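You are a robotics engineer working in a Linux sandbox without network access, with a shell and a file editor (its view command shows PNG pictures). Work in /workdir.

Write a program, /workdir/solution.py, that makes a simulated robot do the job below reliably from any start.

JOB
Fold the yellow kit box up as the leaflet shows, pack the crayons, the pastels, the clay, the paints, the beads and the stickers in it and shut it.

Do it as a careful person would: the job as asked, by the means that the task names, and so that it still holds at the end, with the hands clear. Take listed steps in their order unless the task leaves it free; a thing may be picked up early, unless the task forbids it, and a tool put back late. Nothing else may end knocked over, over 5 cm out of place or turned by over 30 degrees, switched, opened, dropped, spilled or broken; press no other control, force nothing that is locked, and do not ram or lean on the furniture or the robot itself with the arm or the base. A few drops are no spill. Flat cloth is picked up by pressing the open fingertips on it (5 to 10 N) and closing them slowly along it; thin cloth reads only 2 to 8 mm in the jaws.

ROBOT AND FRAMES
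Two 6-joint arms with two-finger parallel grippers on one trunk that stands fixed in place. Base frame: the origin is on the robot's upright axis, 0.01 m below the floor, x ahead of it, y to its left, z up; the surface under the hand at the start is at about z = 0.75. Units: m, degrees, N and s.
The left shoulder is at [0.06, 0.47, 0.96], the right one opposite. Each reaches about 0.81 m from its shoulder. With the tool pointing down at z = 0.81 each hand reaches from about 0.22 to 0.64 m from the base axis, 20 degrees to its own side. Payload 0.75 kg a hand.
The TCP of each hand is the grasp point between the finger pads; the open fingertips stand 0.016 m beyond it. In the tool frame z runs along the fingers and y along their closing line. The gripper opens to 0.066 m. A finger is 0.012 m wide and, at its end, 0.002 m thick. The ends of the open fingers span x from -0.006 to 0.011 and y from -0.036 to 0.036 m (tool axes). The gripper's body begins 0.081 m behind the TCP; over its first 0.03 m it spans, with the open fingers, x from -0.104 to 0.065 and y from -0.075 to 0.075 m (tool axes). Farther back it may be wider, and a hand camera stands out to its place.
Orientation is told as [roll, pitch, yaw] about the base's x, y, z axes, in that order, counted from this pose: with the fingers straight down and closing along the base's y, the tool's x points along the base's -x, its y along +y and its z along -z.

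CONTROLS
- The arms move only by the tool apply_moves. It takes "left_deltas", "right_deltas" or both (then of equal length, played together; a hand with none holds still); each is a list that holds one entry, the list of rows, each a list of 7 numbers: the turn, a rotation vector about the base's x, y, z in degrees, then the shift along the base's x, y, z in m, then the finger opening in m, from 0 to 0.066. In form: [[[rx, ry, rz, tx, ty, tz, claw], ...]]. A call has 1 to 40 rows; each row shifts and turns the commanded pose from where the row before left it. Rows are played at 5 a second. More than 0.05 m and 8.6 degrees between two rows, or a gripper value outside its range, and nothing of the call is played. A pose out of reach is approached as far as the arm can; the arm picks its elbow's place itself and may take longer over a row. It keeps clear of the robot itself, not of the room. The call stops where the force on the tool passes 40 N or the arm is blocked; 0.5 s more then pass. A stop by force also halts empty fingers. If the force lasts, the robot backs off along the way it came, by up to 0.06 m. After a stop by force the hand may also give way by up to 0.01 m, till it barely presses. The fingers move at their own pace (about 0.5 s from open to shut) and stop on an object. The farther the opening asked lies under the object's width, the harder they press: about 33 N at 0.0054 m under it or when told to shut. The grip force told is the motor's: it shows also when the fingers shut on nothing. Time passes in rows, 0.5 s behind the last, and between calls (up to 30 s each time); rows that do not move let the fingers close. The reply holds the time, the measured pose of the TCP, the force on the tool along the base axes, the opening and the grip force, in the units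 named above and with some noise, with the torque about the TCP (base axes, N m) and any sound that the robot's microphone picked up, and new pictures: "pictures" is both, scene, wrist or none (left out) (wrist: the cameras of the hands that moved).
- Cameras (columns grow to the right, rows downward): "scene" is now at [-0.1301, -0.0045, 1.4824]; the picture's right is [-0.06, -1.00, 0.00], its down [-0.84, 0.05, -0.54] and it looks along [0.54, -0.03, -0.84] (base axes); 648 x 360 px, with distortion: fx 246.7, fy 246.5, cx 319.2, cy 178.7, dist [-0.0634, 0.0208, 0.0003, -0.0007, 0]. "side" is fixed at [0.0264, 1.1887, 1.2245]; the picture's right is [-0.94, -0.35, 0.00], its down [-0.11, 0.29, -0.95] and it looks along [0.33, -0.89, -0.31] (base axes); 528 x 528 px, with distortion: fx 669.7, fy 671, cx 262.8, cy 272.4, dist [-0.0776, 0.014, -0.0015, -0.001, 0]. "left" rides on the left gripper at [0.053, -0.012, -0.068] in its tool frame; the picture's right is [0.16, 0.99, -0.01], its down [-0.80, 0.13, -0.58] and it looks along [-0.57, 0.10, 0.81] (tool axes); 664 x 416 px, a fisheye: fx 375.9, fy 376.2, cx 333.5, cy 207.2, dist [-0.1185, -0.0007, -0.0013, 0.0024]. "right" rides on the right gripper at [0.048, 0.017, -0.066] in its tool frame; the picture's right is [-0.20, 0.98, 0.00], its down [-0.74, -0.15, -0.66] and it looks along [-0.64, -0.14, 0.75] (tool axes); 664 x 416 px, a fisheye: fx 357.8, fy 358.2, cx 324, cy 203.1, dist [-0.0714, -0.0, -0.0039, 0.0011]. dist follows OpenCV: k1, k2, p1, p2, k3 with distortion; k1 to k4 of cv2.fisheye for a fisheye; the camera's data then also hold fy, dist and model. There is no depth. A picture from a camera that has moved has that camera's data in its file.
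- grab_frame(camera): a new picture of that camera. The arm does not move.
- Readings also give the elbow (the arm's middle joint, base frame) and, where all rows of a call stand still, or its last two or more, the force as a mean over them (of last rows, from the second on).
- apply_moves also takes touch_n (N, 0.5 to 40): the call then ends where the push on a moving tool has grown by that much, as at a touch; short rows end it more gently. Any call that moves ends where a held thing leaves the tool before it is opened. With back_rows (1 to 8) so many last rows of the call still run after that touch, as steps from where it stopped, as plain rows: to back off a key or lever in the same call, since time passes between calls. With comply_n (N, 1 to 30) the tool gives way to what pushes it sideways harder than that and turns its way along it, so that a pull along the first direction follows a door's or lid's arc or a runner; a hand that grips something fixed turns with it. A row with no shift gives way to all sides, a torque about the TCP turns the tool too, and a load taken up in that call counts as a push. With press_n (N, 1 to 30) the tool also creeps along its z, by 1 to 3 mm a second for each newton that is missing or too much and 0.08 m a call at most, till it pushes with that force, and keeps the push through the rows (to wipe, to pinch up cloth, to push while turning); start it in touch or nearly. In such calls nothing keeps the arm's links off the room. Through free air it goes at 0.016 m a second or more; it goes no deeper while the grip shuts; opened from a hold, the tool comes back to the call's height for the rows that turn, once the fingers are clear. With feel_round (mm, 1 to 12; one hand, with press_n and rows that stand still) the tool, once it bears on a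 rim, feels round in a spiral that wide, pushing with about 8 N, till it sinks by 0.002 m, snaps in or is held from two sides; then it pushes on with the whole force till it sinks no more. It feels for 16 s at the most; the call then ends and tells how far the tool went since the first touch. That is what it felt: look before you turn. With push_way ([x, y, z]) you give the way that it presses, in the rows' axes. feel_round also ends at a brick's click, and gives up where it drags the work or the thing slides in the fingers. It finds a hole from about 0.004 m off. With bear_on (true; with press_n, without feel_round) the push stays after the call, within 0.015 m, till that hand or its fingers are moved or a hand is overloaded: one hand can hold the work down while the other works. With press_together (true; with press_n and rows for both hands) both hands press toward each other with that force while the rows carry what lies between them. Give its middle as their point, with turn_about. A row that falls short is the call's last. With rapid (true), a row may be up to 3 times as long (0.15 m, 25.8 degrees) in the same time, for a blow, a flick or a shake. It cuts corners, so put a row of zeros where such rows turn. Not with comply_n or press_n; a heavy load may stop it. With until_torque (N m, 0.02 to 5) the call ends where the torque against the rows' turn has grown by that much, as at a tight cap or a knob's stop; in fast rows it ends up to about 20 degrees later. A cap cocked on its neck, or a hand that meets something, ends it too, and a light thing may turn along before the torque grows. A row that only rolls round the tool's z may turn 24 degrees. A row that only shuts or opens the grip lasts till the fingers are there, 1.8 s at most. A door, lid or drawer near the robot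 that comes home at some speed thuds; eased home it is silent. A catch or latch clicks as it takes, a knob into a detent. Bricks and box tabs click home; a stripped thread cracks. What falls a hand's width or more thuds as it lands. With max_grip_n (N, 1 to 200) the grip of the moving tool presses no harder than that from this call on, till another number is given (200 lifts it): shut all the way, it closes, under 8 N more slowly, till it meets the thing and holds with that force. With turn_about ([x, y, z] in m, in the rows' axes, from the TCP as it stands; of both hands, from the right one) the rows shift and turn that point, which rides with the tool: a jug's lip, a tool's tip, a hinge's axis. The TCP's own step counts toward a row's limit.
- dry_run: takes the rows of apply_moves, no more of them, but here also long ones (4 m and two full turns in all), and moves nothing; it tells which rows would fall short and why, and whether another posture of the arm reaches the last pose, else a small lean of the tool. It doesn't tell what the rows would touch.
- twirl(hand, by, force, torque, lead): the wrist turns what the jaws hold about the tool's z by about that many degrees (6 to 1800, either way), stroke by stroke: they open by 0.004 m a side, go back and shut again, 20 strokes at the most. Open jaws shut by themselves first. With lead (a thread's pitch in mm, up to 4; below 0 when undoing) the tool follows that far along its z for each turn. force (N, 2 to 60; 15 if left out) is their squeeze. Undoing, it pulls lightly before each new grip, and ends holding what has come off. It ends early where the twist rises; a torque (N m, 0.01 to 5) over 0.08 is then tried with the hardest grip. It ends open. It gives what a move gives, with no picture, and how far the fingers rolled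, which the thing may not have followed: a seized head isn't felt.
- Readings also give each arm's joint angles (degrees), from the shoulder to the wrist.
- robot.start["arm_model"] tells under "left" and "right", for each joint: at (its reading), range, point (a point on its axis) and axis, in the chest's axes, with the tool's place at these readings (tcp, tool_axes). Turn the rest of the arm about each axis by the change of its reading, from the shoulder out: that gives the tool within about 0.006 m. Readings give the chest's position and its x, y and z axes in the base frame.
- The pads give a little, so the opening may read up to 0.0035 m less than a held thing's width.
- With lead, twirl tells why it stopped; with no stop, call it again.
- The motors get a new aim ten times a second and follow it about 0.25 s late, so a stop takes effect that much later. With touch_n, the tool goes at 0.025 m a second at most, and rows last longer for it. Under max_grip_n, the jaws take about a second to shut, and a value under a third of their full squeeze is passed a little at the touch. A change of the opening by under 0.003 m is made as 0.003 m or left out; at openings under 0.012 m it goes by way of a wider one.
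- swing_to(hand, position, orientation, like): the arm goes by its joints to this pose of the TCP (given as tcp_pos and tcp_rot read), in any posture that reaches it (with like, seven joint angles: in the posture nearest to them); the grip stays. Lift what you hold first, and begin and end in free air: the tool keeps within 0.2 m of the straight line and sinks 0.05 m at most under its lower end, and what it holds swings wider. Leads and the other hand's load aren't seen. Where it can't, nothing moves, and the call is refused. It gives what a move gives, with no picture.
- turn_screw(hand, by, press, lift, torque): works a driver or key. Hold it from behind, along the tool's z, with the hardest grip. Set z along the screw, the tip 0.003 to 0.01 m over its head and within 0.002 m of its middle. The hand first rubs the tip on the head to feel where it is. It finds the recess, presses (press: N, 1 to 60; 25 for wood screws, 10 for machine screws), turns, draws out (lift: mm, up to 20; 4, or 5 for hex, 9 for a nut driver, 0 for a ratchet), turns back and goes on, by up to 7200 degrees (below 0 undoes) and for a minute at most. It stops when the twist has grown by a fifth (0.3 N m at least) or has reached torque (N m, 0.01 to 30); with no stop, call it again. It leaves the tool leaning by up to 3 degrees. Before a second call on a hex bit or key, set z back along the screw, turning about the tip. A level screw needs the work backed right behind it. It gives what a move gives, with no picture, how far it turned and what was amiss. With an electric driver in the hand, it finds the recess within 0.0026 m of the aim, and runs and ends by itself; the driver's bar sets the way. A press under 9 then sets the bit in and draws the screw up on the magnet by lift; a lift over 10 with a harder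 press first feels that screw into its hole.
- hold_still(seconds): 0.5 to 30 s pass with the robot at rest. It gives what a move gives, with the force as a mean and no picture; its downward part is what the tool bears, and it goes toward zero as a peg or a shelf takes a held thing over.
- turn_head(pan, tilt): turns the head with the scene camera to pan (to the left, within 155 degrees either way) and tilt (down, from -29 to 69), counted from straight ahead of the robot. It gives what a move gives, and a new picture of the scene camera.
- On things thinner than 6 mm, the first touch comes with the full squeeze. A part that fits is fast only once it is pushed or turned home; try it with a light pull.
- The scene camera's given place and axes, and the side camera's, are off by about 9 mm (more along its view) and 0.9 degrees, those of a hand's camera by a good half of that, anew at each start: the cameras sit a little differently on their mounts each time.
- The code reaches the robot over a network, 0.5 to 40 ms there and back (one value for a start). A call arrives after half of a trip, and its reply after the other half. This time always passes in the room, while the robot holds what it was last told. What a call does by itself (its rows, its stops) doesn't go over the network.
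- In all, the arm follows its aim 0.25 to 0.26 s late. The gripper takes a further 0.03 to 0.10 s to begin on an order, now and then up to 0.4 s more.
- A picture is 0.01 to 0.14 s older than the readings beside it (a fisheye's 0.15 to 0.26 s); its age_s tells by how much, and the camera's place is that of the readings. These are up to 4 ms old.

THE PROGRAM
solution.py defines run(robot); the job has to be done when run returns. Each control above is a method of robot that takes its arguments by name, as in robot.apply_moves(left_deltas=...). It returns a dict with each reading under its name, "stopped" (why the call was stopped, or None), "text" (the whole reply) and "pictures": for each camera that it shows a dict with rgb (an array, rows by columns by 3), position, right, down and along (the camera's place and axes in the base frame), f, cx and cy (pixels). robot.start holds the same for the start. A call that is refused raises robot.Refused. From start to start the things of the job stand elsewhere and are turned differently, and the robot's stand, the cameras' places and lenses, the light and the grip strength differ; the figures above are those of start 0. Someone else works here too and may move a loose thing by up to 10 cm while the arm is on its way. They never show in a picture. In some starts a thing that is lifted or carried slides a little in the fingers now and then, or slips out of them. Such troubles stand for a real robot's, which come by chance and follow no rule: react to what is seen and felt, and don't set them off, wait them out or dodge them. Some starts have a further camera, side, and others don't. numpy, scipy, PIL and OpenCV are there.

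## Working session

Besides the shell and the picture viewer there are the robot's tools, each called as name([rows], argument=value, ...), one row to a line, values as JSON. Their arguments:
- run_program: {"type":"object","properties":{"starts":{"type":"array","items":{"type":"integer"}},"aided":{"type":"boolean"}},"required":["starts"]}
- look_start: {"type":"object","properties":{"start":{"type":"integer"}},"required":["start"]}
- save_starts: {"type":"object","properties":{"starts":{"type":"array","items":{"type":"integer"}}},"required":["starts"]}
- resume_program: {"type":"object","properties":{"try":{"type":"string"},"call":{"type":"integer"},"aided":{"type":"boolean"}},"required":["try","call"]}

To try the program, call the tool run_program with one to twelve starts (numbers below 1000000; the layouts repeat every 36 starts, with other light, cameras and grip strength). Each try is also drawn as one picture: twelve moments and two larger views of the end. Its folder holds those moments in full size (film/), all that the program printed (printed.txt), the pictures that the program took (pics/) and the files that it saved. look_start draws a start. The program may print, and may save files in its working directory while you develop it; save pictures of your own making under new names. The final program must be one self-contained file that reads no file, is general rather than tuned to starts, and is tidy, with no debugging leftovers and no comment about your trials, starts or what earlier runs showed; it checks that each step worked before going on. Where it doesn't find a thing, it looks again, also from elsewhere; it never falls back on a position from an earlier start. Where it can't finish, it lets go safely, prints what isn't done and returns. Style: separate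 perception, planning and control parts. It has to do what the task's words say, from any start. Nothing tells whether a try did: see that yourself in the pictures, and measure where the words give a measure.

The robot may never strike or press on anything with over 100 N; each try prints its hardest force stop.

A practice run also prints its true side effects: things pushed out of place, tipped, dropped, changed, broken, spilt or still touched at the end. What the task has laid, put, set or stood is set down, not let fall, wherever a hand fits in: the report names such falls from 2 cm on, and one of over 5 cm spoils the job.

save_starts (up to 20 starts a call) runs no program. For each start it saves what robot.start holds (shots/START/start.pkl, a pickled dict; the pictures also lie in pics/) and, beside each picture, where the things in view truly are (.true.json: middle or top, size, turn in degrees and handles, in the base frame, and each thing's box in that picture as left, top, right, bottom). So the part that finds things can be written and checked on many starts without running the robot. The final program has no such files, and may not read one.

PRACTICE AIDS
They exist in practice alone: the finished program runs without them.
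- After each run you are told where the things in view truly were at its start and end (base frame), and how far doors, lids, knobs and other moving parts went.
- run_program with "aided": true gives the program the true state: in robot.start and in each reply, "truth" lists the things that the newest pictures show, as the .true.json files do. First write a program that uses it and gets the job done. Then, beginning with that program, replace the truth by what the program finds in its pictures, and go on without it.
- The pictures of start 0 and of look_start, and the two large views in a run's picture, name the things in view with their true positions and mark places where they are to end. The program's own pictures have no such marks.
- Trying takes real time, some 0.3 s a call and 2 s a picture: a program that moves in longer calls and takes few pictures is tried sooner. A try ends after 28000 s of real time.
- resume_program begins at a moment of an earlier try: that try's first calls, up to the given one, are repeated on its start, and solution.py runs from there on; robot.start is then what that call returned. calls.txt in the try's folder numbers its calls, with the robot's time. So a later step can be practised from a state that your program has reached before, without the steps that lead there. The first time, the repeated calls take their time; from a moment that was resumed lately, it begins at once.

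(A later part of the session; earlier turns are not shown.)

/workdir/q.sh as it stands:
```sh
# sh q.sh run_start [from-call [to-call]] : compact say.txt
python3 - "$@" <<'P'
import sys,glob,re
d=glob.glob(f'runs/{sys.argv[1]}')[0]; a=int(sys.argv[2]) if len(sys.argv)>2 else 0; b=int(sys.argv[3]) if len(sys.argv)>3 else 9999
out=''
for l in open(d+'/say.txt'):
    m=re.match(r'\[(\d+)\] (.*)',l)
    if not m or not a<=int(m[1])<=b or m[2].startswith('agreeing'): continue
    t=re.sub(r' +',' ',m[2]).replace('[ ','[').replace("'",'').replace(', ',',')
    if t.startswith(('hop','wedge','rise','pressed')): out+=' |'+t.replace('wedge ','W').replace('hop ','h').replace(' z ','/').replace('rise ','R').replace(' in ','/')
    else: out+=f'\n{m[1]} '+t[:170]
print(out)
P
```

```bash
cd /workdir && ls
```

```text
a_.py
build.py
cal0.pkl
cal1.pkl
calls.py
casts.pkl
col.pkl
col.py
col2.py
col3.py
d1.py
d2.py
dbg.py
dev.py
ed.py
f2.py
fing.py
fitkin.py
fitkin2.py
fitservo.py
fl.py
flat.py
fmap.py
force.py
fs.py
geo0.py
hz.py
kin.pkl
last.sh
lay.py
lib.py
mock.py
mockall.sh
mont.py
off0.pkl
off1.pkl
ph.py
pics
pk.py
pk2.py
pk3.py
pl.py
plot.py
q.sh
rake_behind.txt
runs
s.sh
shots
sm.py
solution.py
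src
src_bak_039
src_bak_055
src_bak_057
src_bak_062
src_bak_067
src_bak_069
src_bak_072
src_bak_077
st.py
start0
stops.py
study.py
sv.py
t1.py
t10.py
t11.py
t12.py
t13.py
t2.py
t3.py
t4.py
t5.py
t6.py
t7.py
t8.py
t9.py
tk.py
top.py
v
wl.py
wz.py
```

```bash
cd /workdir && sh q.sh 078_start146 | cut -c1-260 | head -90
```

```text
36 == mark cal t 77.2
36 table 0.7384 True [-0. -2.3] [2.6 -2.7] [-0.3 -3.2] [-0.7 -3.3] [1.8 -1.6] [-0.3 -1.4]
36 plan flap_fold l 0.73 [left side,-0.04,-30,-1,0] r 0.53 [0.04,0.02,28,0,0] |hop! 0.9 |h-0.8/-0.9 |W2.0/0.6 |R3.0/2.0 |h-1.0/-0.5 |W1.1/0.9 |h-1.1/-0.8 |W4.1/1.8
68 seen err 1.4 -1.6 -0.3 ls=85/86 lfe=-11/-12 lbe=-13/-12
68 plan flap_fold r 1.63 [right side,0.07,40,-1,20] l 0.17 [0.0,0.02,15,-25,180] |hop! 0.7 |h-0.3/0.7 |W0.4/0.9 |R3.1/0.6 |h-0.1/-0.9 |W0.4/1.3 |h0.2/-0.2 |W3.9/1.7
104 seen err 2.7 -2.0 0.8 rs=121/86 rfe=-12/-12 rbe=-21/-12
104 == mark s t 234.2
104 plan ear_foldi l 0.04 [left front ear,0,-80,1] r 0.12 [0.0,0.17,15,0,0] |hop! 0.6
124 seen err 0.6 -0.5 0.6 rs=120/86 rbe=-25/-12 lfe=76/74
124 Traceback run:2621 experiment:2679 fold_box:2515 work_off:2424 perform:2413 Failure(there is no room for the hands)
```

```bash
cd /workdir && cat src/70_job.py
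```

```text
# ======================================================================================
# The job
# ======================================================================================
SETTING_TIME = 6  # seconds for which a crease is held so that it keeps its share of the bend
OVERSHOOT = 11 * MM  # a pushing finger that gets this far beyond its aim has lost the card
PACK_GRIP = 12  # newtons


class Job:
    def __init__(self, arms):
        self.arms, self.world, self.watcher = arms, arms.world, Watcher(arms)

    def slide_box(self, *groups):
        """Slides the box if that eases a step of each group; tells whether it has."""
        choices = [pairings(self.world, steps) for steps in groups]
        costs = [best_team(self.world, pairs).cost for pairs in choices]
        return self.slide(max(costs) > EASY and better_placement(self.world, choices, sum(costs) - 0.5))

    def slide(self, drag):
        if drag:
            self.attempt(self.drag, drag)
            self.watcher.survey()
        return bool(drag)

    def attempt(self, action, *plans):
        """Tells whether an action ran to its end; if not, the hands back off."""
        try:
            action(*plans)
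        except Failure as failure:
            R.say('FAILED', str(failure)[:80])
            self.arms.back_off()
            return False
        return True

    def play(self, phase, *plans, **options):
        paths = {plan.hand: plan.stroke[phase] for plan in plans if phase in plan.stroke}
        if paths:
            self.arms.move(paths, **options)

    def bear_down(self, phase, plan, factors, slack):
        """Plays a phase with ever more downward force till the hand is down; tells whether it came close to that."""
        for factor in factors:
            self.arms.move({plan.hand: [point._replace(load=point.load * [1, 1, factor, 1, 1, 1]) for point in plan.stroke[phase]]}, rest=1)
            R.say('pressed %.1f' % (self.arms.miss(plan.hand)[2] / MM))
            if self.arms.miss(plan.hand)[2] < slack:
                break
        return self.arms.miss(plan.hand)[2] < slack + 5 * MM

    def begin(self, *plans):
        self.arms.swing({**PARKING, **self.arms.first_stations(*plans)})
        self.play("approach", *plans, rest=1)
        R.say('hop! %.1f' % (max(self.arms.miss(plan.hand)[2] for plan in plans) / MM))
        if any(self.arms.miss(plan.hand)[2] > 10 * MM for plan in plans):
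            raise Failure("a hand has come down on something")
        self.arms.settle(plans[0].hand)

    def drag(self, plan):
        self.begin(plan)
        self.play("grip", plan, max_grip_n=25, rest=4)
        self.play("drag", plan, rest=1)
        self.world.move_box(plan.make.keywords["motion"])
        self.play("release", plan, max_grip_n=200)
        self.play("leave", plan)

    def hold_down(self, worker, holder):
        """The holding hand presses the box down and leans against the push that is to come."""
        pushes = [point.load * [1, 1, 0, 0, 0, 0] for phase in worker.stroke.values() for point in phase]
        hold = holder.stroke["hold"][0]
        self.arms.land({plan.hand: plan.stroke["land"][0] for plan in (worker, holder) if "land" in plan.stroke})
        self.play("grip", holder, rest=3)
        self.arms.move({holder.hand: [hold, hold._replace(load=hold.load - 0.5 * max(pushes, key=np.linalg.norm))]})

    def wedge(self, worker, inward):
        """Slides the outer finger up to a flap's edge; it hops higher if it sticks to the table."""
        arms, hand = self.arms, worker.hand
        arms.land({hand: worker.stroke["land"][0]})
        table = arms.lower_finger(hand)[2]
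        for height in MM * np.array([0, 1.5, 3.5, 6]):
            arms.move({hand: [shifted(point, height * Z) for point in worker.stroke["hop"]]})
            R.say('hop %.1f z %.1f' % (arms.miss(hand) @ inward / MM, arms.miss(hand)[2] / MM))
            if arms.miss(hand) @ inward > -3 * MM or arms.lower_finger(hand)[2] > table + 0.6 * MM:
                break
        self.play("wedge", worker)
        R.say('wedge %.1f z %.1f' % (arms.miss(hand) @ inward / MM, arms.miss(hand)[2] / MM))

    def pry(self, worker):
        """Works the outer finger under a flat flap's edge."""
        arms, hand, jog = self.arms, worker.hand, worker.stroke["jog"][0]
        inward, table = unit(jog.load[:3] * [1, 1, 0]), arms.lower_finger(hand)[2]
        wanted = jog.tip[2, 3] - worker.stroke["land"][0].tip[2, 3]
        for _ in range(3):
            self.wedge(worker, inward)
            if arms.miss(hand) @ inward < OVERSHOOT:
                break
            arms.offsets[hand] = arms.offsets[hand] - 3 * MM * inward
            self.play("retreat", worker)
        else:
            raise Failure("the finger slides over the card")
        for _ in range(4):
            arms.move({hand: [jog]}, rest=1)
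            rise = arms.lower_finger(hand)[2] - table
            if rise > 0.65 * wanted:
                break
            jog = shifted(jog, (wanted - rise) * Z)
        R.say('rise %.1f in %.1f' % (rise / MM, arms.miss(hand) @ inward / MM))
        if arms.miss(hand) @ inward < OVERSHOOT:
            arms.offsets[hand] = arms.offsets[hand] + np.clip(arms.miss(hand) @ inward, -5 * MM, 5 * MM) * inward
        self.play("back", worker)
        self.wedge(worker, inward)
        if "loosen" in worker.stroke:
            self.play("loosen", worker)
            self.play("retreat", worker)
            self.wedge(worker, inward)

    def fold(self, worker, holder):
        self.begin(worker, holder)
        self.hold_down(worker, holder)
        if "wedge" in worker.stroke:
            self.pry(worker)
        self.play("lift", worker)
        if "nip" in worker.stroke:
            self.play("nip", worker)
            self.arms.wait(SETTING_TIME)
        self.play("grip", worker, rest=3)
        self.play("fold", worker)
        if worker.make.func is ear_folding:
            self.arms.settle(worker.hand)
        self.arms.wait(SETTING_TIME)
        self.play("unload", worker)
        self.play("leave", worker)
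        self.play("leave", holder)

    def lock_front(self, worker, holder):
        self.begin(worker, holder)
        self.hold_down(worker, holder)
        self.play("stand", worker, max_grip_n=30)
        self.play("roll", worker)
        if not self.bear_down("bend", worker, (1, 1.6, 2.2), 5 * MM):
            raise Failure("the inner wall does not roll over")
        clicks = self.arms.clicks
        for _ in range(5):
            for phase, rest in (("close", 2), ("squeeze", 7), ("rock", 3)):
                self.play(phase, worker, max_grip_n=30, rest=rest)
            if self.arms.servos[worker.hand].width < 0.013:
                for phase, grip in (("regrip", 10), ("drag", 10), ("home", 20)):
                    self.play(phase, worker, max_grip_n=grip, rest=6)
            self.play("reopen", worker, max_grip_n=200)
            if self.arms.clicks > clicks:
                break
        else:
            raise Failure("the tabs do not click home")
        self.play("leave", worker)
        self.play("leave", holder)

    def shut_lid(self, swing, holder):
        """The right hand swings the lid over and hands it to the left one, which tucks the flap in."""
        self.begin(swing, holder)
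        self.hold_down(swing, holder)
        self.play("fold", swing, rest=2)
        self.play("straddle", swing, rest=3)
        self.play("leave", holder)
        self.play("lower", swing)
        self.watcher.survey(LID_HELD, self.world.angles, busy=swing.hand)
        if lid_turn(self.world) < 115:
            raise Failure("the lid has slipped from the fingers")
        self.watcher.survey(LID_HELD, busy=swing.hand)
        self.hand_over(swing)

    def shut_again(self, nudge, stopper):
        """The right hand pushes a lid that has sprung back over the box, while the left one keeps the box from sliding."""
        self.begin(nudge, stopper)
        self.play("meet", stopper)
        self.play("fold", nudge, stopper)
        self.arms.wait(SETTING_TIME)
        self.play("unload", stopper)
        self.play("leave", stopper)
        self.watcher.survey({"back wall": 86, "lid": 64, "lid flap": 62}, busy=nudge.hand)
        self.hand_over(nudge)

    def meet(self, plan):
        self.arms.swing(self.arms.first_stations(plan))
        self.play("approach", plan)
        self.play("meet", plan)

    def hand_over(self, giver):
        """The left hand takes the lid over from the right one, which then backs the box."""
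        _, _, tuck, backer = best_team(self.world, pairings(self.world, [TUCK_FLAP]))
        if not tuck:
            raise Failure("the flap is out of reach")
        self.meet(tuck)
        self.play("leave", giver)
        self.meet(backer)
        self.tuck_flap(tuck, backer)

    def tuck_flap(self, tuck, backer):
        """Lowers the lid with its flap held back, and farther back if it lands on the front wall."""
        arms, backward = self.arms, self.world.box[:3, 1]
        for _ in range(3):
            self.play("hold", tuck, backer)
            if arms.miss(tuck.hand)[2] < 6 * MM and arms.miss(tuck.hand) @ backward > -12 * MM:
                break
            arms.offsets[tuck.hand] = arms.offsets[tuck.hand] + 6 * MM * backward
        else:
            raise Failure("the flap does not go in")
        arms.offsets[tuck.hand] = 0 * Z
        self.play("unload", tuck, backer, rest=1)
        self.world.expect({"lid flap": 87 * DEG})
        self.play("open", tuck)
        self.press_home(tuck)
        self.play("leave", backer)

    def press_lid(self, plan, idle):
        self.begin(plan, idle)
        self.press_home(plan)

    def press_home(self, plan):
        if not self.bear_down("press", plan, (1, 3, 6), 0):
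            raise Failure("the lid does not go down")
        self.arms.wait(SETTING_TIME)
        self.play("leave", plan)

    def perform(self, *groups):
        """Does the easiest step of the first group and looks at the result; returns the step if it has worked."""
        for _ in range(4):
            slid = self.slide_box(*groups)
            _, step, worker, holder = best_team(self.world, pairings(self.world, groups[0]))
            if not slid and (step or not self.slide(plan_return(self.world))):
                break
        if not step:
            raise Failure("there is no room for the hands")
        action = {front_locking: self.lock_front, lid_swinging: self.shut_lid, lid_nudging: self.shut_again,
                  lid_pressing: self.press_lid}.get(step.make, self.fold)
        before = self.world.angles
        finished = self.attempt(action, worker, holder)
        self.watcher.survey(step.outcome, before)
        return step if finished and self.has_worked(step) else None

    def work_off(self, steps):
        """Does steps till the pictures show that each has worked."""
        for _ in range(len(steps) + 3):
            done = self.perform(steps)
            steps = [step for step in steps if step is not done]
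            if not steps:
                return
        if not all(map(self.has_worked, steps)):
            raise Failure(f"the {next(iter(steps[0].outcome))} does not stay folded")

    def has_worked(self, step):
        return all(self.world.angles[name] >= least * DEG for name, least in zip(step.outcome, np.atleast_1d(step.least)))

    def is_holding(self, plan):
        return abs(self.arms.servos[plan.hand].width - plan.make.keywords["pack"].size[1]) < 0.009

    def carry(self, start, end):
        self.play("lift", start, carrying=True)
        self.arms.swing({end.hand: self.arms.station(end.hand, end.stroke["lift"][-1])}, carrying=True)
        self.play("lower", end, rest=1, carrying=True)
        self.arms.settle(end.hand)

    def set_down(self, plan):
        self.play("sink", plan, rest=1, carrying=True)
        self.arms.land({plan.hand: plan.stroke["set"][0]})
        self.play("release", plan, max_grip_n=200, rest=3)
        self.play("leave", plan)

    def transfer(self, take, put):
        self.begin(take)
        self.play("reach", take)
        self.arms.land({take.hand: take.stroke["touch"][0]})
        R.say('hop@ %.1f' % (self.arms.offsets[take.hand][2] / MM))
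        if self.arms.offsets[take.hand][2] > 12.5 * MM:
            self.arms.move({take.hand: take.stroke["approach"][:1]})
            raise Failure("a finger has come down on a pack")
        self.play("grip", take, max_grip_n=PACK_GRIP, rest=7)
        if not self.is_holding(take):
            raise Failure("the fingers have missed the pack")
        try:
            if not is_short(take, put):
                self.carry(take, put)
            self.set_down(put)
        except Slip:
            raise
        except Failure:
            if self.arms.servos[put.hand].target.width == 0 and self.is_holding(take):
                self.carry(put, take)
                self.set_down(take)
            raise

    def rake(self, plan):
        self.begin(plan)
        self.arms.land({plan.hand: plan.stroke["set"][0]})
        self.play("rake", plan)
        self.play("leave", plan)

    def plan_packing(self, name):
        """The way to bring a pack into the box. Where there is none, the box or the pack is to be moved first."""
        world = self.world
        team = plan_transfer(world, name, slots(world, name))
        if team is not NO_TEAM or self.slide_box([packing_step(world, name)]):
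            return team
        rake = plan_rake(world, name)
        if rake:
            self.attempt(self.rake, rake)
            return NO_TEAM
        team = plan_transfer(world, name, nearer_spots(world, name))
        if team is NO_TEAM:
            self.slide(plan_room(world, corners(world.things[name])))
        return team

    def pack(self, name, pack, neatly):
        """Lays a pack, last seen as `pack`, in its place; tells whether it had to. One that has fallen into the box is laid down anew."""
        world, watcher, laid = self.world, self.watcher, True
        for tries in range(9):
            if pack and laid and is_packed(world, name, pack, neatly and tries < 4):
                watcher.packed.add(name)
                world.things.pop(name, None)
                return tries > 0
            watcher.packed.discard(name)
            take = None
            if pack:
                world.things[name] = pack
                _, _, take, put = self.plan_packing(name)
            else:
                world.things.pop(name, None)
                self.slide(plan_return(world) or plan_room(world, transform(world.box, HIDING_PLACES)))
            laid = not take or self.attempt(self.transfer, take, put)
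            pack = watcher.recheck(name, put.make.keywords["pack"]) if take and laid else watcher.search(name)
        raise Failure(f"the {name} cannot be brought into the box")

    def fold_box(self, groups=FOLDING):
        for steps in groups:
            self.work_off(steps)
            if steps[0] is LOCK_FRONT:
                self.world.locked = list(LOCK_FRONT.outcome)
                self.watcher.survey(LOCK_FRONT.outcome)

    def pack_box(self):
        """The packs on that side go first toward which the box stands. Then all are checked once more."""
        world = self.world
        self.slide_box(*([packing_step(world, name)] for name in PACKS))
        for name in sorted(PACKS, key=lambda name: packing_step(world, name).hands != [nearer_hand(world.box)]):
            self.pack(name, self.watcher.search(name), neatly=True)
        for _ in range(3):
            self.watcher.survey()
            if not any([self.pack(name, self.watcher.recheck(name, slots(world, name)[0]), neatly=False) for name in PACKS]):
                break

    def shut_box(self):
        for _ in range(7):
            turn = lid_turn(self.world)
            if turn > LID_UP:
                steps = [PRESS_LID] if turn > 165 else [NUDGE_LID, TUCK_FLAP]
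            else:
                steps = [LIFT_LID] * (not self.has_worked(LIFT_LID)) + [SWING_LID, TUCK_FLAP]
            if self.perform(*([step] for step in steps)) and lid_turn(self.world) > 175:
                return
        raise Failure("the lid does not stay shut")


def run(robot):
    arms = Arms(robot, World({hand: Kinematics(hand) for hand in HANDS}))
    job = Job(arms)
    parts = {"finding the box": job.watcher.calibrate, "folding it": job.fold_box, "packing it": job.pack_box, "shutting it": job.shut_box}
    try:
        for name, part in list(parts.items()):
            part()
            del parts[name]
    except (Failure, robot.Refused) as failure:
        print(f"Not done: {', '.join(parts)} ({failure}).")
        arms.back_off()
    job.attempt(arms.swing, PARKING)
```

```bash
cd /workdir && cat src/57_steps.py; cat wl.py
```

```text
# ======================================================================================
# Planning: the steps, and where the box has to stand for them
# ======================================================================================
LEANS = (-40, -30, -20, -10, 0, 10, 20, 30, 40)
HOLD_SPOTS = {"floor": (-0.06, -0.02, 0.02, 0.06), "middle": (0, 0.02, 0.04), "front": (-0.04, -0.01), "back": (0.06, 0.17),
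              "lid": (0.17, 0.2, 0.26)}
# Two rows with room for the fingers between the packs, and for the lid's wings and flap around them.
SLOTS = {"crayons": (-0.047, -0.026), "clay": (0.009, -0.031), "paints": (0.056, -0.038),
         "beads": (-0.054, 0.053), "stickers": (-0.003, 0.052), "pastels": (0.052, 0.04)}
PACKING_ROOM = np.array([(-0.082, -0.078, -WALL), (0.082, 0.087, WALL)])
BESIDE_PACKS = ["floor", "back wall", "lid", "left side", "right side"]
LID_HELD = {"back wall": 90, "lid": 68}
HIDING_PLACES = np.array([(-0.12, 0, 0), (-0.12, 0.25, 0), (0, 0.35, 0)])  # behind the box, as the head sees it
MIDDLE = np.array([0.38, 0.03])  # where both hands reach the box well
HANDY = 0.42  # the distance from its shoulder at which a hand takes things best
EASY = 3.0  # a cost at which moving the box is not worth while
# `spots` are where the other hand may hold the box. `outcome` holds the angles that a step leaves behind;
# it has worked if the first of them have come up to those in `least`.
Step = namedtuple("Step", "hands make choices touched spots outcome least")


def family(name):
    """A panel, its parent and all that hangs on it."""
    members = [name]
    for child in HINGES:
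        if PANELS[child].parent in members:
            members.append(child)
    return members + [PANELS[name].parent]


def side_step(side):
    name = side + " side"
    choices = dict(along=(-0.07, -0.04, -0.01, 0.01, 0.04, 0.07), lean=LEANS, flip=FLIPS, last_tilt=(0, 20))
    return Step(HANDS, partial(flap_folding, name=name, bend=148 * DEG, press=7), choices, family(name), ["floor"],
                {name: 86, side + " front ear": -11, side + " back ear": -15}, 74)


def ear_step(name, bend):
    hand, spots = ("left", ["back"]) if "front" in name else ("right", ["front", "wall"])
    choices = dict(lean=(0, 10, 20, 30), bearing=range(-80, 81, 20), flip=FLIPS)
    touched = family(name) + ["floor", "front wall", "wall top", "inner wall", "back wall", "lid"]
    return Step([hand], partial(ear_folding, name=name, bend=bend * DEG), choices, touched, spots, {name: 0.58 * bend}, 55)


def lid_part_step(name, bend, press, least):
    along = (-0.05, -0.025, 0, 0.025, 0.05) if name == "lid flap" else (-0.025, 0, 0.025, 0.05)
    choices = dict(along=along, lean=LEANS, flip=FLIPS, last_tilt=(-20, 0, 20))
    return Step(["right"], partial(flap_folding, name=name, bend=bend * DEG, press=press), choices, family("lid"), ["lid"],
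                {name: 0.6 * bend}, least)


RAISE_FRONT = Step(["left"], front_raising, dict(along=(-0.025, 0, 0.025), lean=LEANS, flip=FLIPS),
                   family("front wall"), ["middle"], {"front wall": 37, "wall top": 54, "inner wall": 3}, (22, 40))
LOCK_FRONT = Step(["left"], front_locking, dict(lean=LEANS, flip=FLIPS),
                  family("front wall") + ["left front ear", "right front ear"], ["floor"],
                  {"front wall": 90, "wall top": 80, "inner wall": 100, "left side": 89, "right side": 89,
                   "left front ear": 90, "right front ear": 90}, 80)
LIFT_LID = Step(["right"], lid_lifting,
                dict(name=("left lid wing", "right lid wing"), along=(0, 0.025), pitch=(5, 15, 25, 35), flip=FLIPS),
                ["lid", "left lid wing", "right lid wing"], ["wall"], {"back wall": 16}, 10)
SWING_LID = Step(["right"], lid_swinging, dict(along=(-0.02, 0, 0.02), lean=LEANS, flip=FLIPS, tilt=(38, 45)),
                 NAMES, ["wall"], {"lid": 93, "back wall": 88}, 0)
TUCK_FLAP = Step(["left"], flap_tucking, dict(lean=LEANS, flip=FLIPS), NAMES, ["back wall"], SWING_LID.outcome, 0)
NUDGE_LID = Step(["right"], lid_nudging, dict(lean=(30, 40, 50), spin=FLIPS), NAMES, ["front wall"], SWING_LID.outcome, 0)
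PRESS_LID = Step(HANDS, lid_pressing, dict(lean=(10, 25, 40), bearing=(-30, 0, 30), spin=(0, 180)), NAMES, [None], SWING_LID.outcome, 0)
FOLDING = [[side_step(side) for side in HANDS],
           [ear_step(side + " front ear", 140) for side in HANDS],
           [RAISE_FRONT],
           [LOCK_FRONT],
           [ear_step(side + " back ear", 150) for side in HANDS],
           [lid_part_step(side + " lid wing", 162, 3, 89) for side in HANDS] + [lid_part_step("lid flap", 102, 0, 44)]]


def holds(world, hand, spot, name):
    """The ways to hold the box at a spot while the named panel is folded."""
    if spot is None:
        return Options(world, hand, staying, dict(q=[PARKED[hand]]))
    if spot in ("back wall", "front wall"):
        return Options(world, hand, backing, dict(end=[1 if spot == "back wall" else -1], lean=(30, 40, 50), spin=FLIPS), NAMES)
    if spot == "wall":
        return Options(world, hand, wall_holding, dict(along=(0.03, 0.04, 0.05), lean=(30, 38, 46), flip=FLIPS),
                       family("front wall") + ["right front ear"])
    flat = [name for name, frame in panel_frames(world.angles).items() if frame[2, 2] > 0.99]
    across = [x for x in (-0.04, 0.0, 0.04) if x * cross(Z, PANELS[name].axis)[0] <= 0]
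    choices = dict(x=across, y=HOLD_SPOTS[spot], lean=(15, 28, 38), bearing=(-50, -25, 0, 25, 50), spin=(0, 180))
    return Options(world, hand, holding, choices, flat)


def first_eye(world, plan):
    return plan.stroke["approach"][0].tip @ inverse(TIP) @ world.mounts[plan.hand]


def plan_survey(world, cameras, changes, busy):
    """Lookouts for the hands from which their cameras tell most about the box. `busy` holds the joints of a hand that stays."""
    rivals, choices = rival_states(world, changes), []
    for hand, places in (("left", (-0.19, -0.1, -0.01)), ("right", (0.11, 0.22, 0.33))):
        lookouts = Options(world, hand, surveying, dict(x=(-0.04, 0.04, 0.12), y=places, lean=(22, 34),
                                                        bearing=range(-60, 61, 30), spin=(0, 180)), margin=0.02)
        stay = Options(world, hand, staying, dict(q=[busy.get(hand, PARKED[hand])]), NAMES, -1).plans()
        choices.append([(plan, np.zeros(len(rivals) - 1)) for plan in stay]
                       + [(plan, telling_pixels(cameras[hand], first_eye(world, plan), world, rivals))
                          for plan in (() if hand in busy else lookouts.plans())])

    def cost(pair):
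        (first, some), (second, more) = pair
        return first.cost + second.cost - np.log(5 + some + more).sum() - np.log((50 + some.sum()) * (50 + more.sum()))

    for (first, _), (second, _) in sorted(itertools.product(*choices), key=cost):
        if sphere_gap(first.spheres, second.spheres) > 0.025:
            return [plan for plan in (first, second) if plan.make.func is surveying]
    return []


def plan_views(world, point):
    """Easy ways for either hand to look steeply down at a point, each from another direction."""
    def direction(plan):
        return unit(first_eye(world, plan)[:3, 3] - point)

    choices = dict(target=[transform(inverse(world.box), point)], distance=(0.2, 0.25), lean=(10, 25, 40, 55),
                   bearing=(-60, -30, 0, 30, 60), spin=(0, 180))
    plans = [plan._replace(cost=plan.cost + 10 * (1 - direction(plan)[2]))
             for hand in HANDS for plan in Options(world, hand, viewing, choices, margin=0.015).plans()]
    while plans:
        best = cheapest(plans)
        yield best
        plans = [plan for plan in plans if direction(plan) @ direction(best) < np.cos(18 * DEG)]


def slots(world, name):
    """A pack in its place in the box, either way round."""
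    size = world.things.get(name, PACKS[name]).size
    return [Solid(world.box @ level_pose(*SLOTS[name], CARD + size[2] / 2, turn), size) for turn in (-np.pi / 2, np.pi / 2)]


def nearer_hand(place):
    return HANDS[int(place[1, 3] < 0)]


def packing_step(world, name):
    def make(world, hand, way, lean):
        return handling(world, hand, slots(world, name)[way], lean, 1)

    hands = [nearer_hand(world.things[name].pose)] if name in world.things else HANDS
    return Step(hands, make, dict(way=(0, 1), lean=(-24, -12, 0, 12, 24)), BESIDE_PACKS, [None], {}, 0)


def is_packed(world, name, pack, neatly):
    """Whether a pack lies in the box clear of the lid's wings and flap and, if `neatly`, also of the other packs' places."""
    points = transform(inverse(world.box), corners(pack))
    inside = np.all((PACKING_ROOM[0] < points) & (points < PACKING_ROOM[1]))
    return inside and (not neatly or cdist(corners(pack), corners(slots(world, name)[0]._replace(size=pack.size))).min(1).max() < 0.012)


def is_free(world, name, spot):
    """Whether a pack has room to lie at a spot of the table."""
    room = Room(world)
    gaps = solid_gaps(np.array([[[*spot.pose[:3, 3], np.hypot(*spot.size[:2]) / 2]]]), room.frames({}), room.halves)
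    return gaps[0, [each != name for each in room.names]].min() > 0.008 and within(world.table_outline, spot.pose[:3, 3], 0.05)


def nearer_spots(world, name):
    """A pack at free places on the table where it is easier to take, its length toward the nearer shoulder."""
    pack = world.things[name]
    shoulder = world.kinematics[nearer_hand(pack.pose)].shoulder
    spots = [pack._replace(pose=level_pose(*shoulder[:2] + distance * polar(bearing), world.table + pack.size[2] / 2, bearing))
             for bearing in np.arange(-40, 41, 10) * DEG for distance in HANDY + np.linspace(-0.09, 0.09, 4)]
    return [spot for spot in spots if is_free(world, name, spot)]


def is_short(take, put):
    """Whether a pack is moved so little that it need not be lifted over anything."""
    distance, angle = separation(take.stroke["set"][0].tip, put.stroke["set"][0].tip)
    return float(distance < 0.022 and angle < 20 * DEG)


def plan_transfer(world, name, goals):
    """The easiest way to take a pack and, with the same grasp, to set it down at one of the goals."""
    grasps, teams = dict(lean=(-36, -24, -12, 0, 12, 24, 36), flip=FLIPS), [NO_TEAM]
    touched = [name, *BESIDE_PACKS]
    for hand in HANDS:
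        for take in Options(world, hand, handling, dict(pack=[world.things[name]], **grasps), touched).plans()[:8]:
            grasp = {key: [take.make.keywords[key]] for key in grasps}
            teams += [Team(take.cost + put.cost - is_short(take, put), None, take, put)
                      for put in Options(world, hand, handling, dict(pack=goals, **grasp), touched).plans()]
    return cheapest(teams)


def plan_rake(world, name):
    """The stroke that slides a pack which cannot be taken to a free spot at a handy distance, or None."""
    pack, plans = world.things[name], []
    for hand, heading in itertools.product(HANDS, range(0, 360, 20)):
        spot = pack._replace(pose=pose((*RAKE * polar(heading * DEG), 0)) @ pack.pose)
        before, after = (abs(np.linalg.norm(each.pose[:2, 3] - world.kinematics[hand].shoulder[:2]) - HANDY) for each in (pack, spot))
        if after < max(before - 0.03, 0.12) and is_free(world, name, spot):
            choices = dict(pack=[pack], heading=[heading], lean=range(-22, 56, 11), flip=FLIPS)
            plans += [plan._replace(cost=plan.cost + 30 * after) for plan in Options(world, hand, raking, choices, [name]).plans()]
    return cheapest(plans)


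def pairings(world, steps):
    """The options of the working and of the holding hand for each of some steps of one kind."""
    workers = [(step, Options(world, hand, step.make, step.choices, step.touched)) for step in steps for hand in step.hands]
    return [(step, working, holds(world, other(working.hand), spot, next(iter(step.outcome), None)))
            for step, working in workers for spot in step.spots]


def placements(world):
    """Motions that slide the box to another place on the table without touching the leaflet or the robot, and their costs."""
    room, box = Room(world), world.box
    names, frames, halves = (each[len(PANELS):] for each in (room.names, room.frames({}), room.halves))
    packs = np.array([name in PACKS for name in names])
    rim = transform(inverse(box), world.edge_points()[::6])
    for dx, dy, turn in itertools.product(np.linspace(-0.125, 0.125, 11), np.linspace(-0.2, 0.2, 11), np.linspace(-40, 40, 9)):
        goal = pose(box[:3, 3] + (dx, dy, 0), rotation(Z * turn * DEG) @ box[:3, :3])
        if goal[0, 0] < -0.7 and within(world.table_outline, transform(goal, PANELS["floor"].outline), -0.01).all():
            sweep = np.array([transform(blend(box, goal, share), rim) for share in np.linspace(0, 1, 7)])
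            gaps = solid_gaps(np.pad(sweep, ((0, 0), (0, 0), (0, 1))), frames, halves).min(2)
            if np.all(gaps[:, ~packs] > np.minimum(gaps[0, ~packs] - MM, 0.012)):
                travel = np.linalg.norm(sweep[-1] - sweep[0], axis=1).max()
                straying = np.diff(np.linalg.norm([box[:2, 3] - MIDDLE, goal[:2, 3] - MIDDLE], axis=1))[0]
                crowding = np.diff(shortfall(gaps[[0, -1]][:, packs], 0.035, 0).sum(1))[0]
                yield travel * (4 + 25 * np.mean(gaps[1:, packs] < 0.005, 0).sum()) + 3 * straying + crowding, goal @ inverse(box)


def plan_drag(world, motion):
    standing = [name for name in ("left side", "right side") if world.angles[name] > 65 * DEG]
    if not standing or lid_turn(world) > LID_OVER:
        return None
    choices = dict(name=standing, along=(-0.05, 0, 0.05), lean=(-35, -18, 0, 18, 35), flip=FLIPS)
    plans = [plan for hand in HANDS for plan in Options(world, hand, partial(dragging, motion=motion), choices, NAMES + list(PACKS)).plans()]
    return cheapest(plans)


def better_placement(world, groups, least):
    """The drag to a place of the box at which groups of pairings cost less than `least`, the drag included, or None."""
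    def reach_cost(motion):
        return sum(min(sum(options.reach(motion)[1].min(initial=np.inf) for options in pair) for _, *pair in pairs) for pairs in groups)

    best = None
    places = sorted(((cost + reach_cost(motion), cost, motion) for cost, motion in placements(world)), key=lambda entry: entry[0])
    for tried, (bound, cost, motion) in enumerate(places):
        if bound + 0.02 * tried >= least:
            break
        cost += sum(best_team(world, pairs, motion).cost for pairs in groups)
        drag = cost < least and plan_drag(world, motion)
        if drag and cost + 0.3 * drag.cost < least:
            best, least = drag, cost + 0.3 * drag.cost
    return best


def plan_slide(world, merit):
    """The drag that does most for `merit`, a length that depends on the box's motion, or None."""
    places = sorted(((cost - 40 * merit(motion), motion) for cost, motion in placements(world)
                     if merit(motion) > merit(UNMOVED) + 0.01), key=lambda entry: entry[0])
    return next(filter(None, (plan_drag(world, motion) for _, motion in places[:40])), None)


def plan_room(world, points):
    """The drag that takes the box away from some points, or None."""
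    rim = world.edge_points()[::3]
    return plan_slide(world, lambda motion: min(cdist(transform(motion, rim), points).min(), RAKE + 0.03))


def plan_return(world):
    """The drag that brings the box back toward the middle if it is far from there, or None."""
    return plan_slide(world, lambda motion: -max(np.linalg.norm((motion @ world.box)[:2, 3] - MIDDLE), 0.08))


from lib import *
def world_at(run,n):
    P=pickle.load(open(f'runs/{run}/log.pkl','rb')); e=[x for x in P['log'] if x['n']>=n][0]; w=World(KIN); w.state=e['state'].copy(); w.mounts=e['mounts']
    w.things={k:Solid(*x) for k,x in e['things'].items()}; w.table_outline=next(iter(P['marks'].values()))['outline']; return w
```

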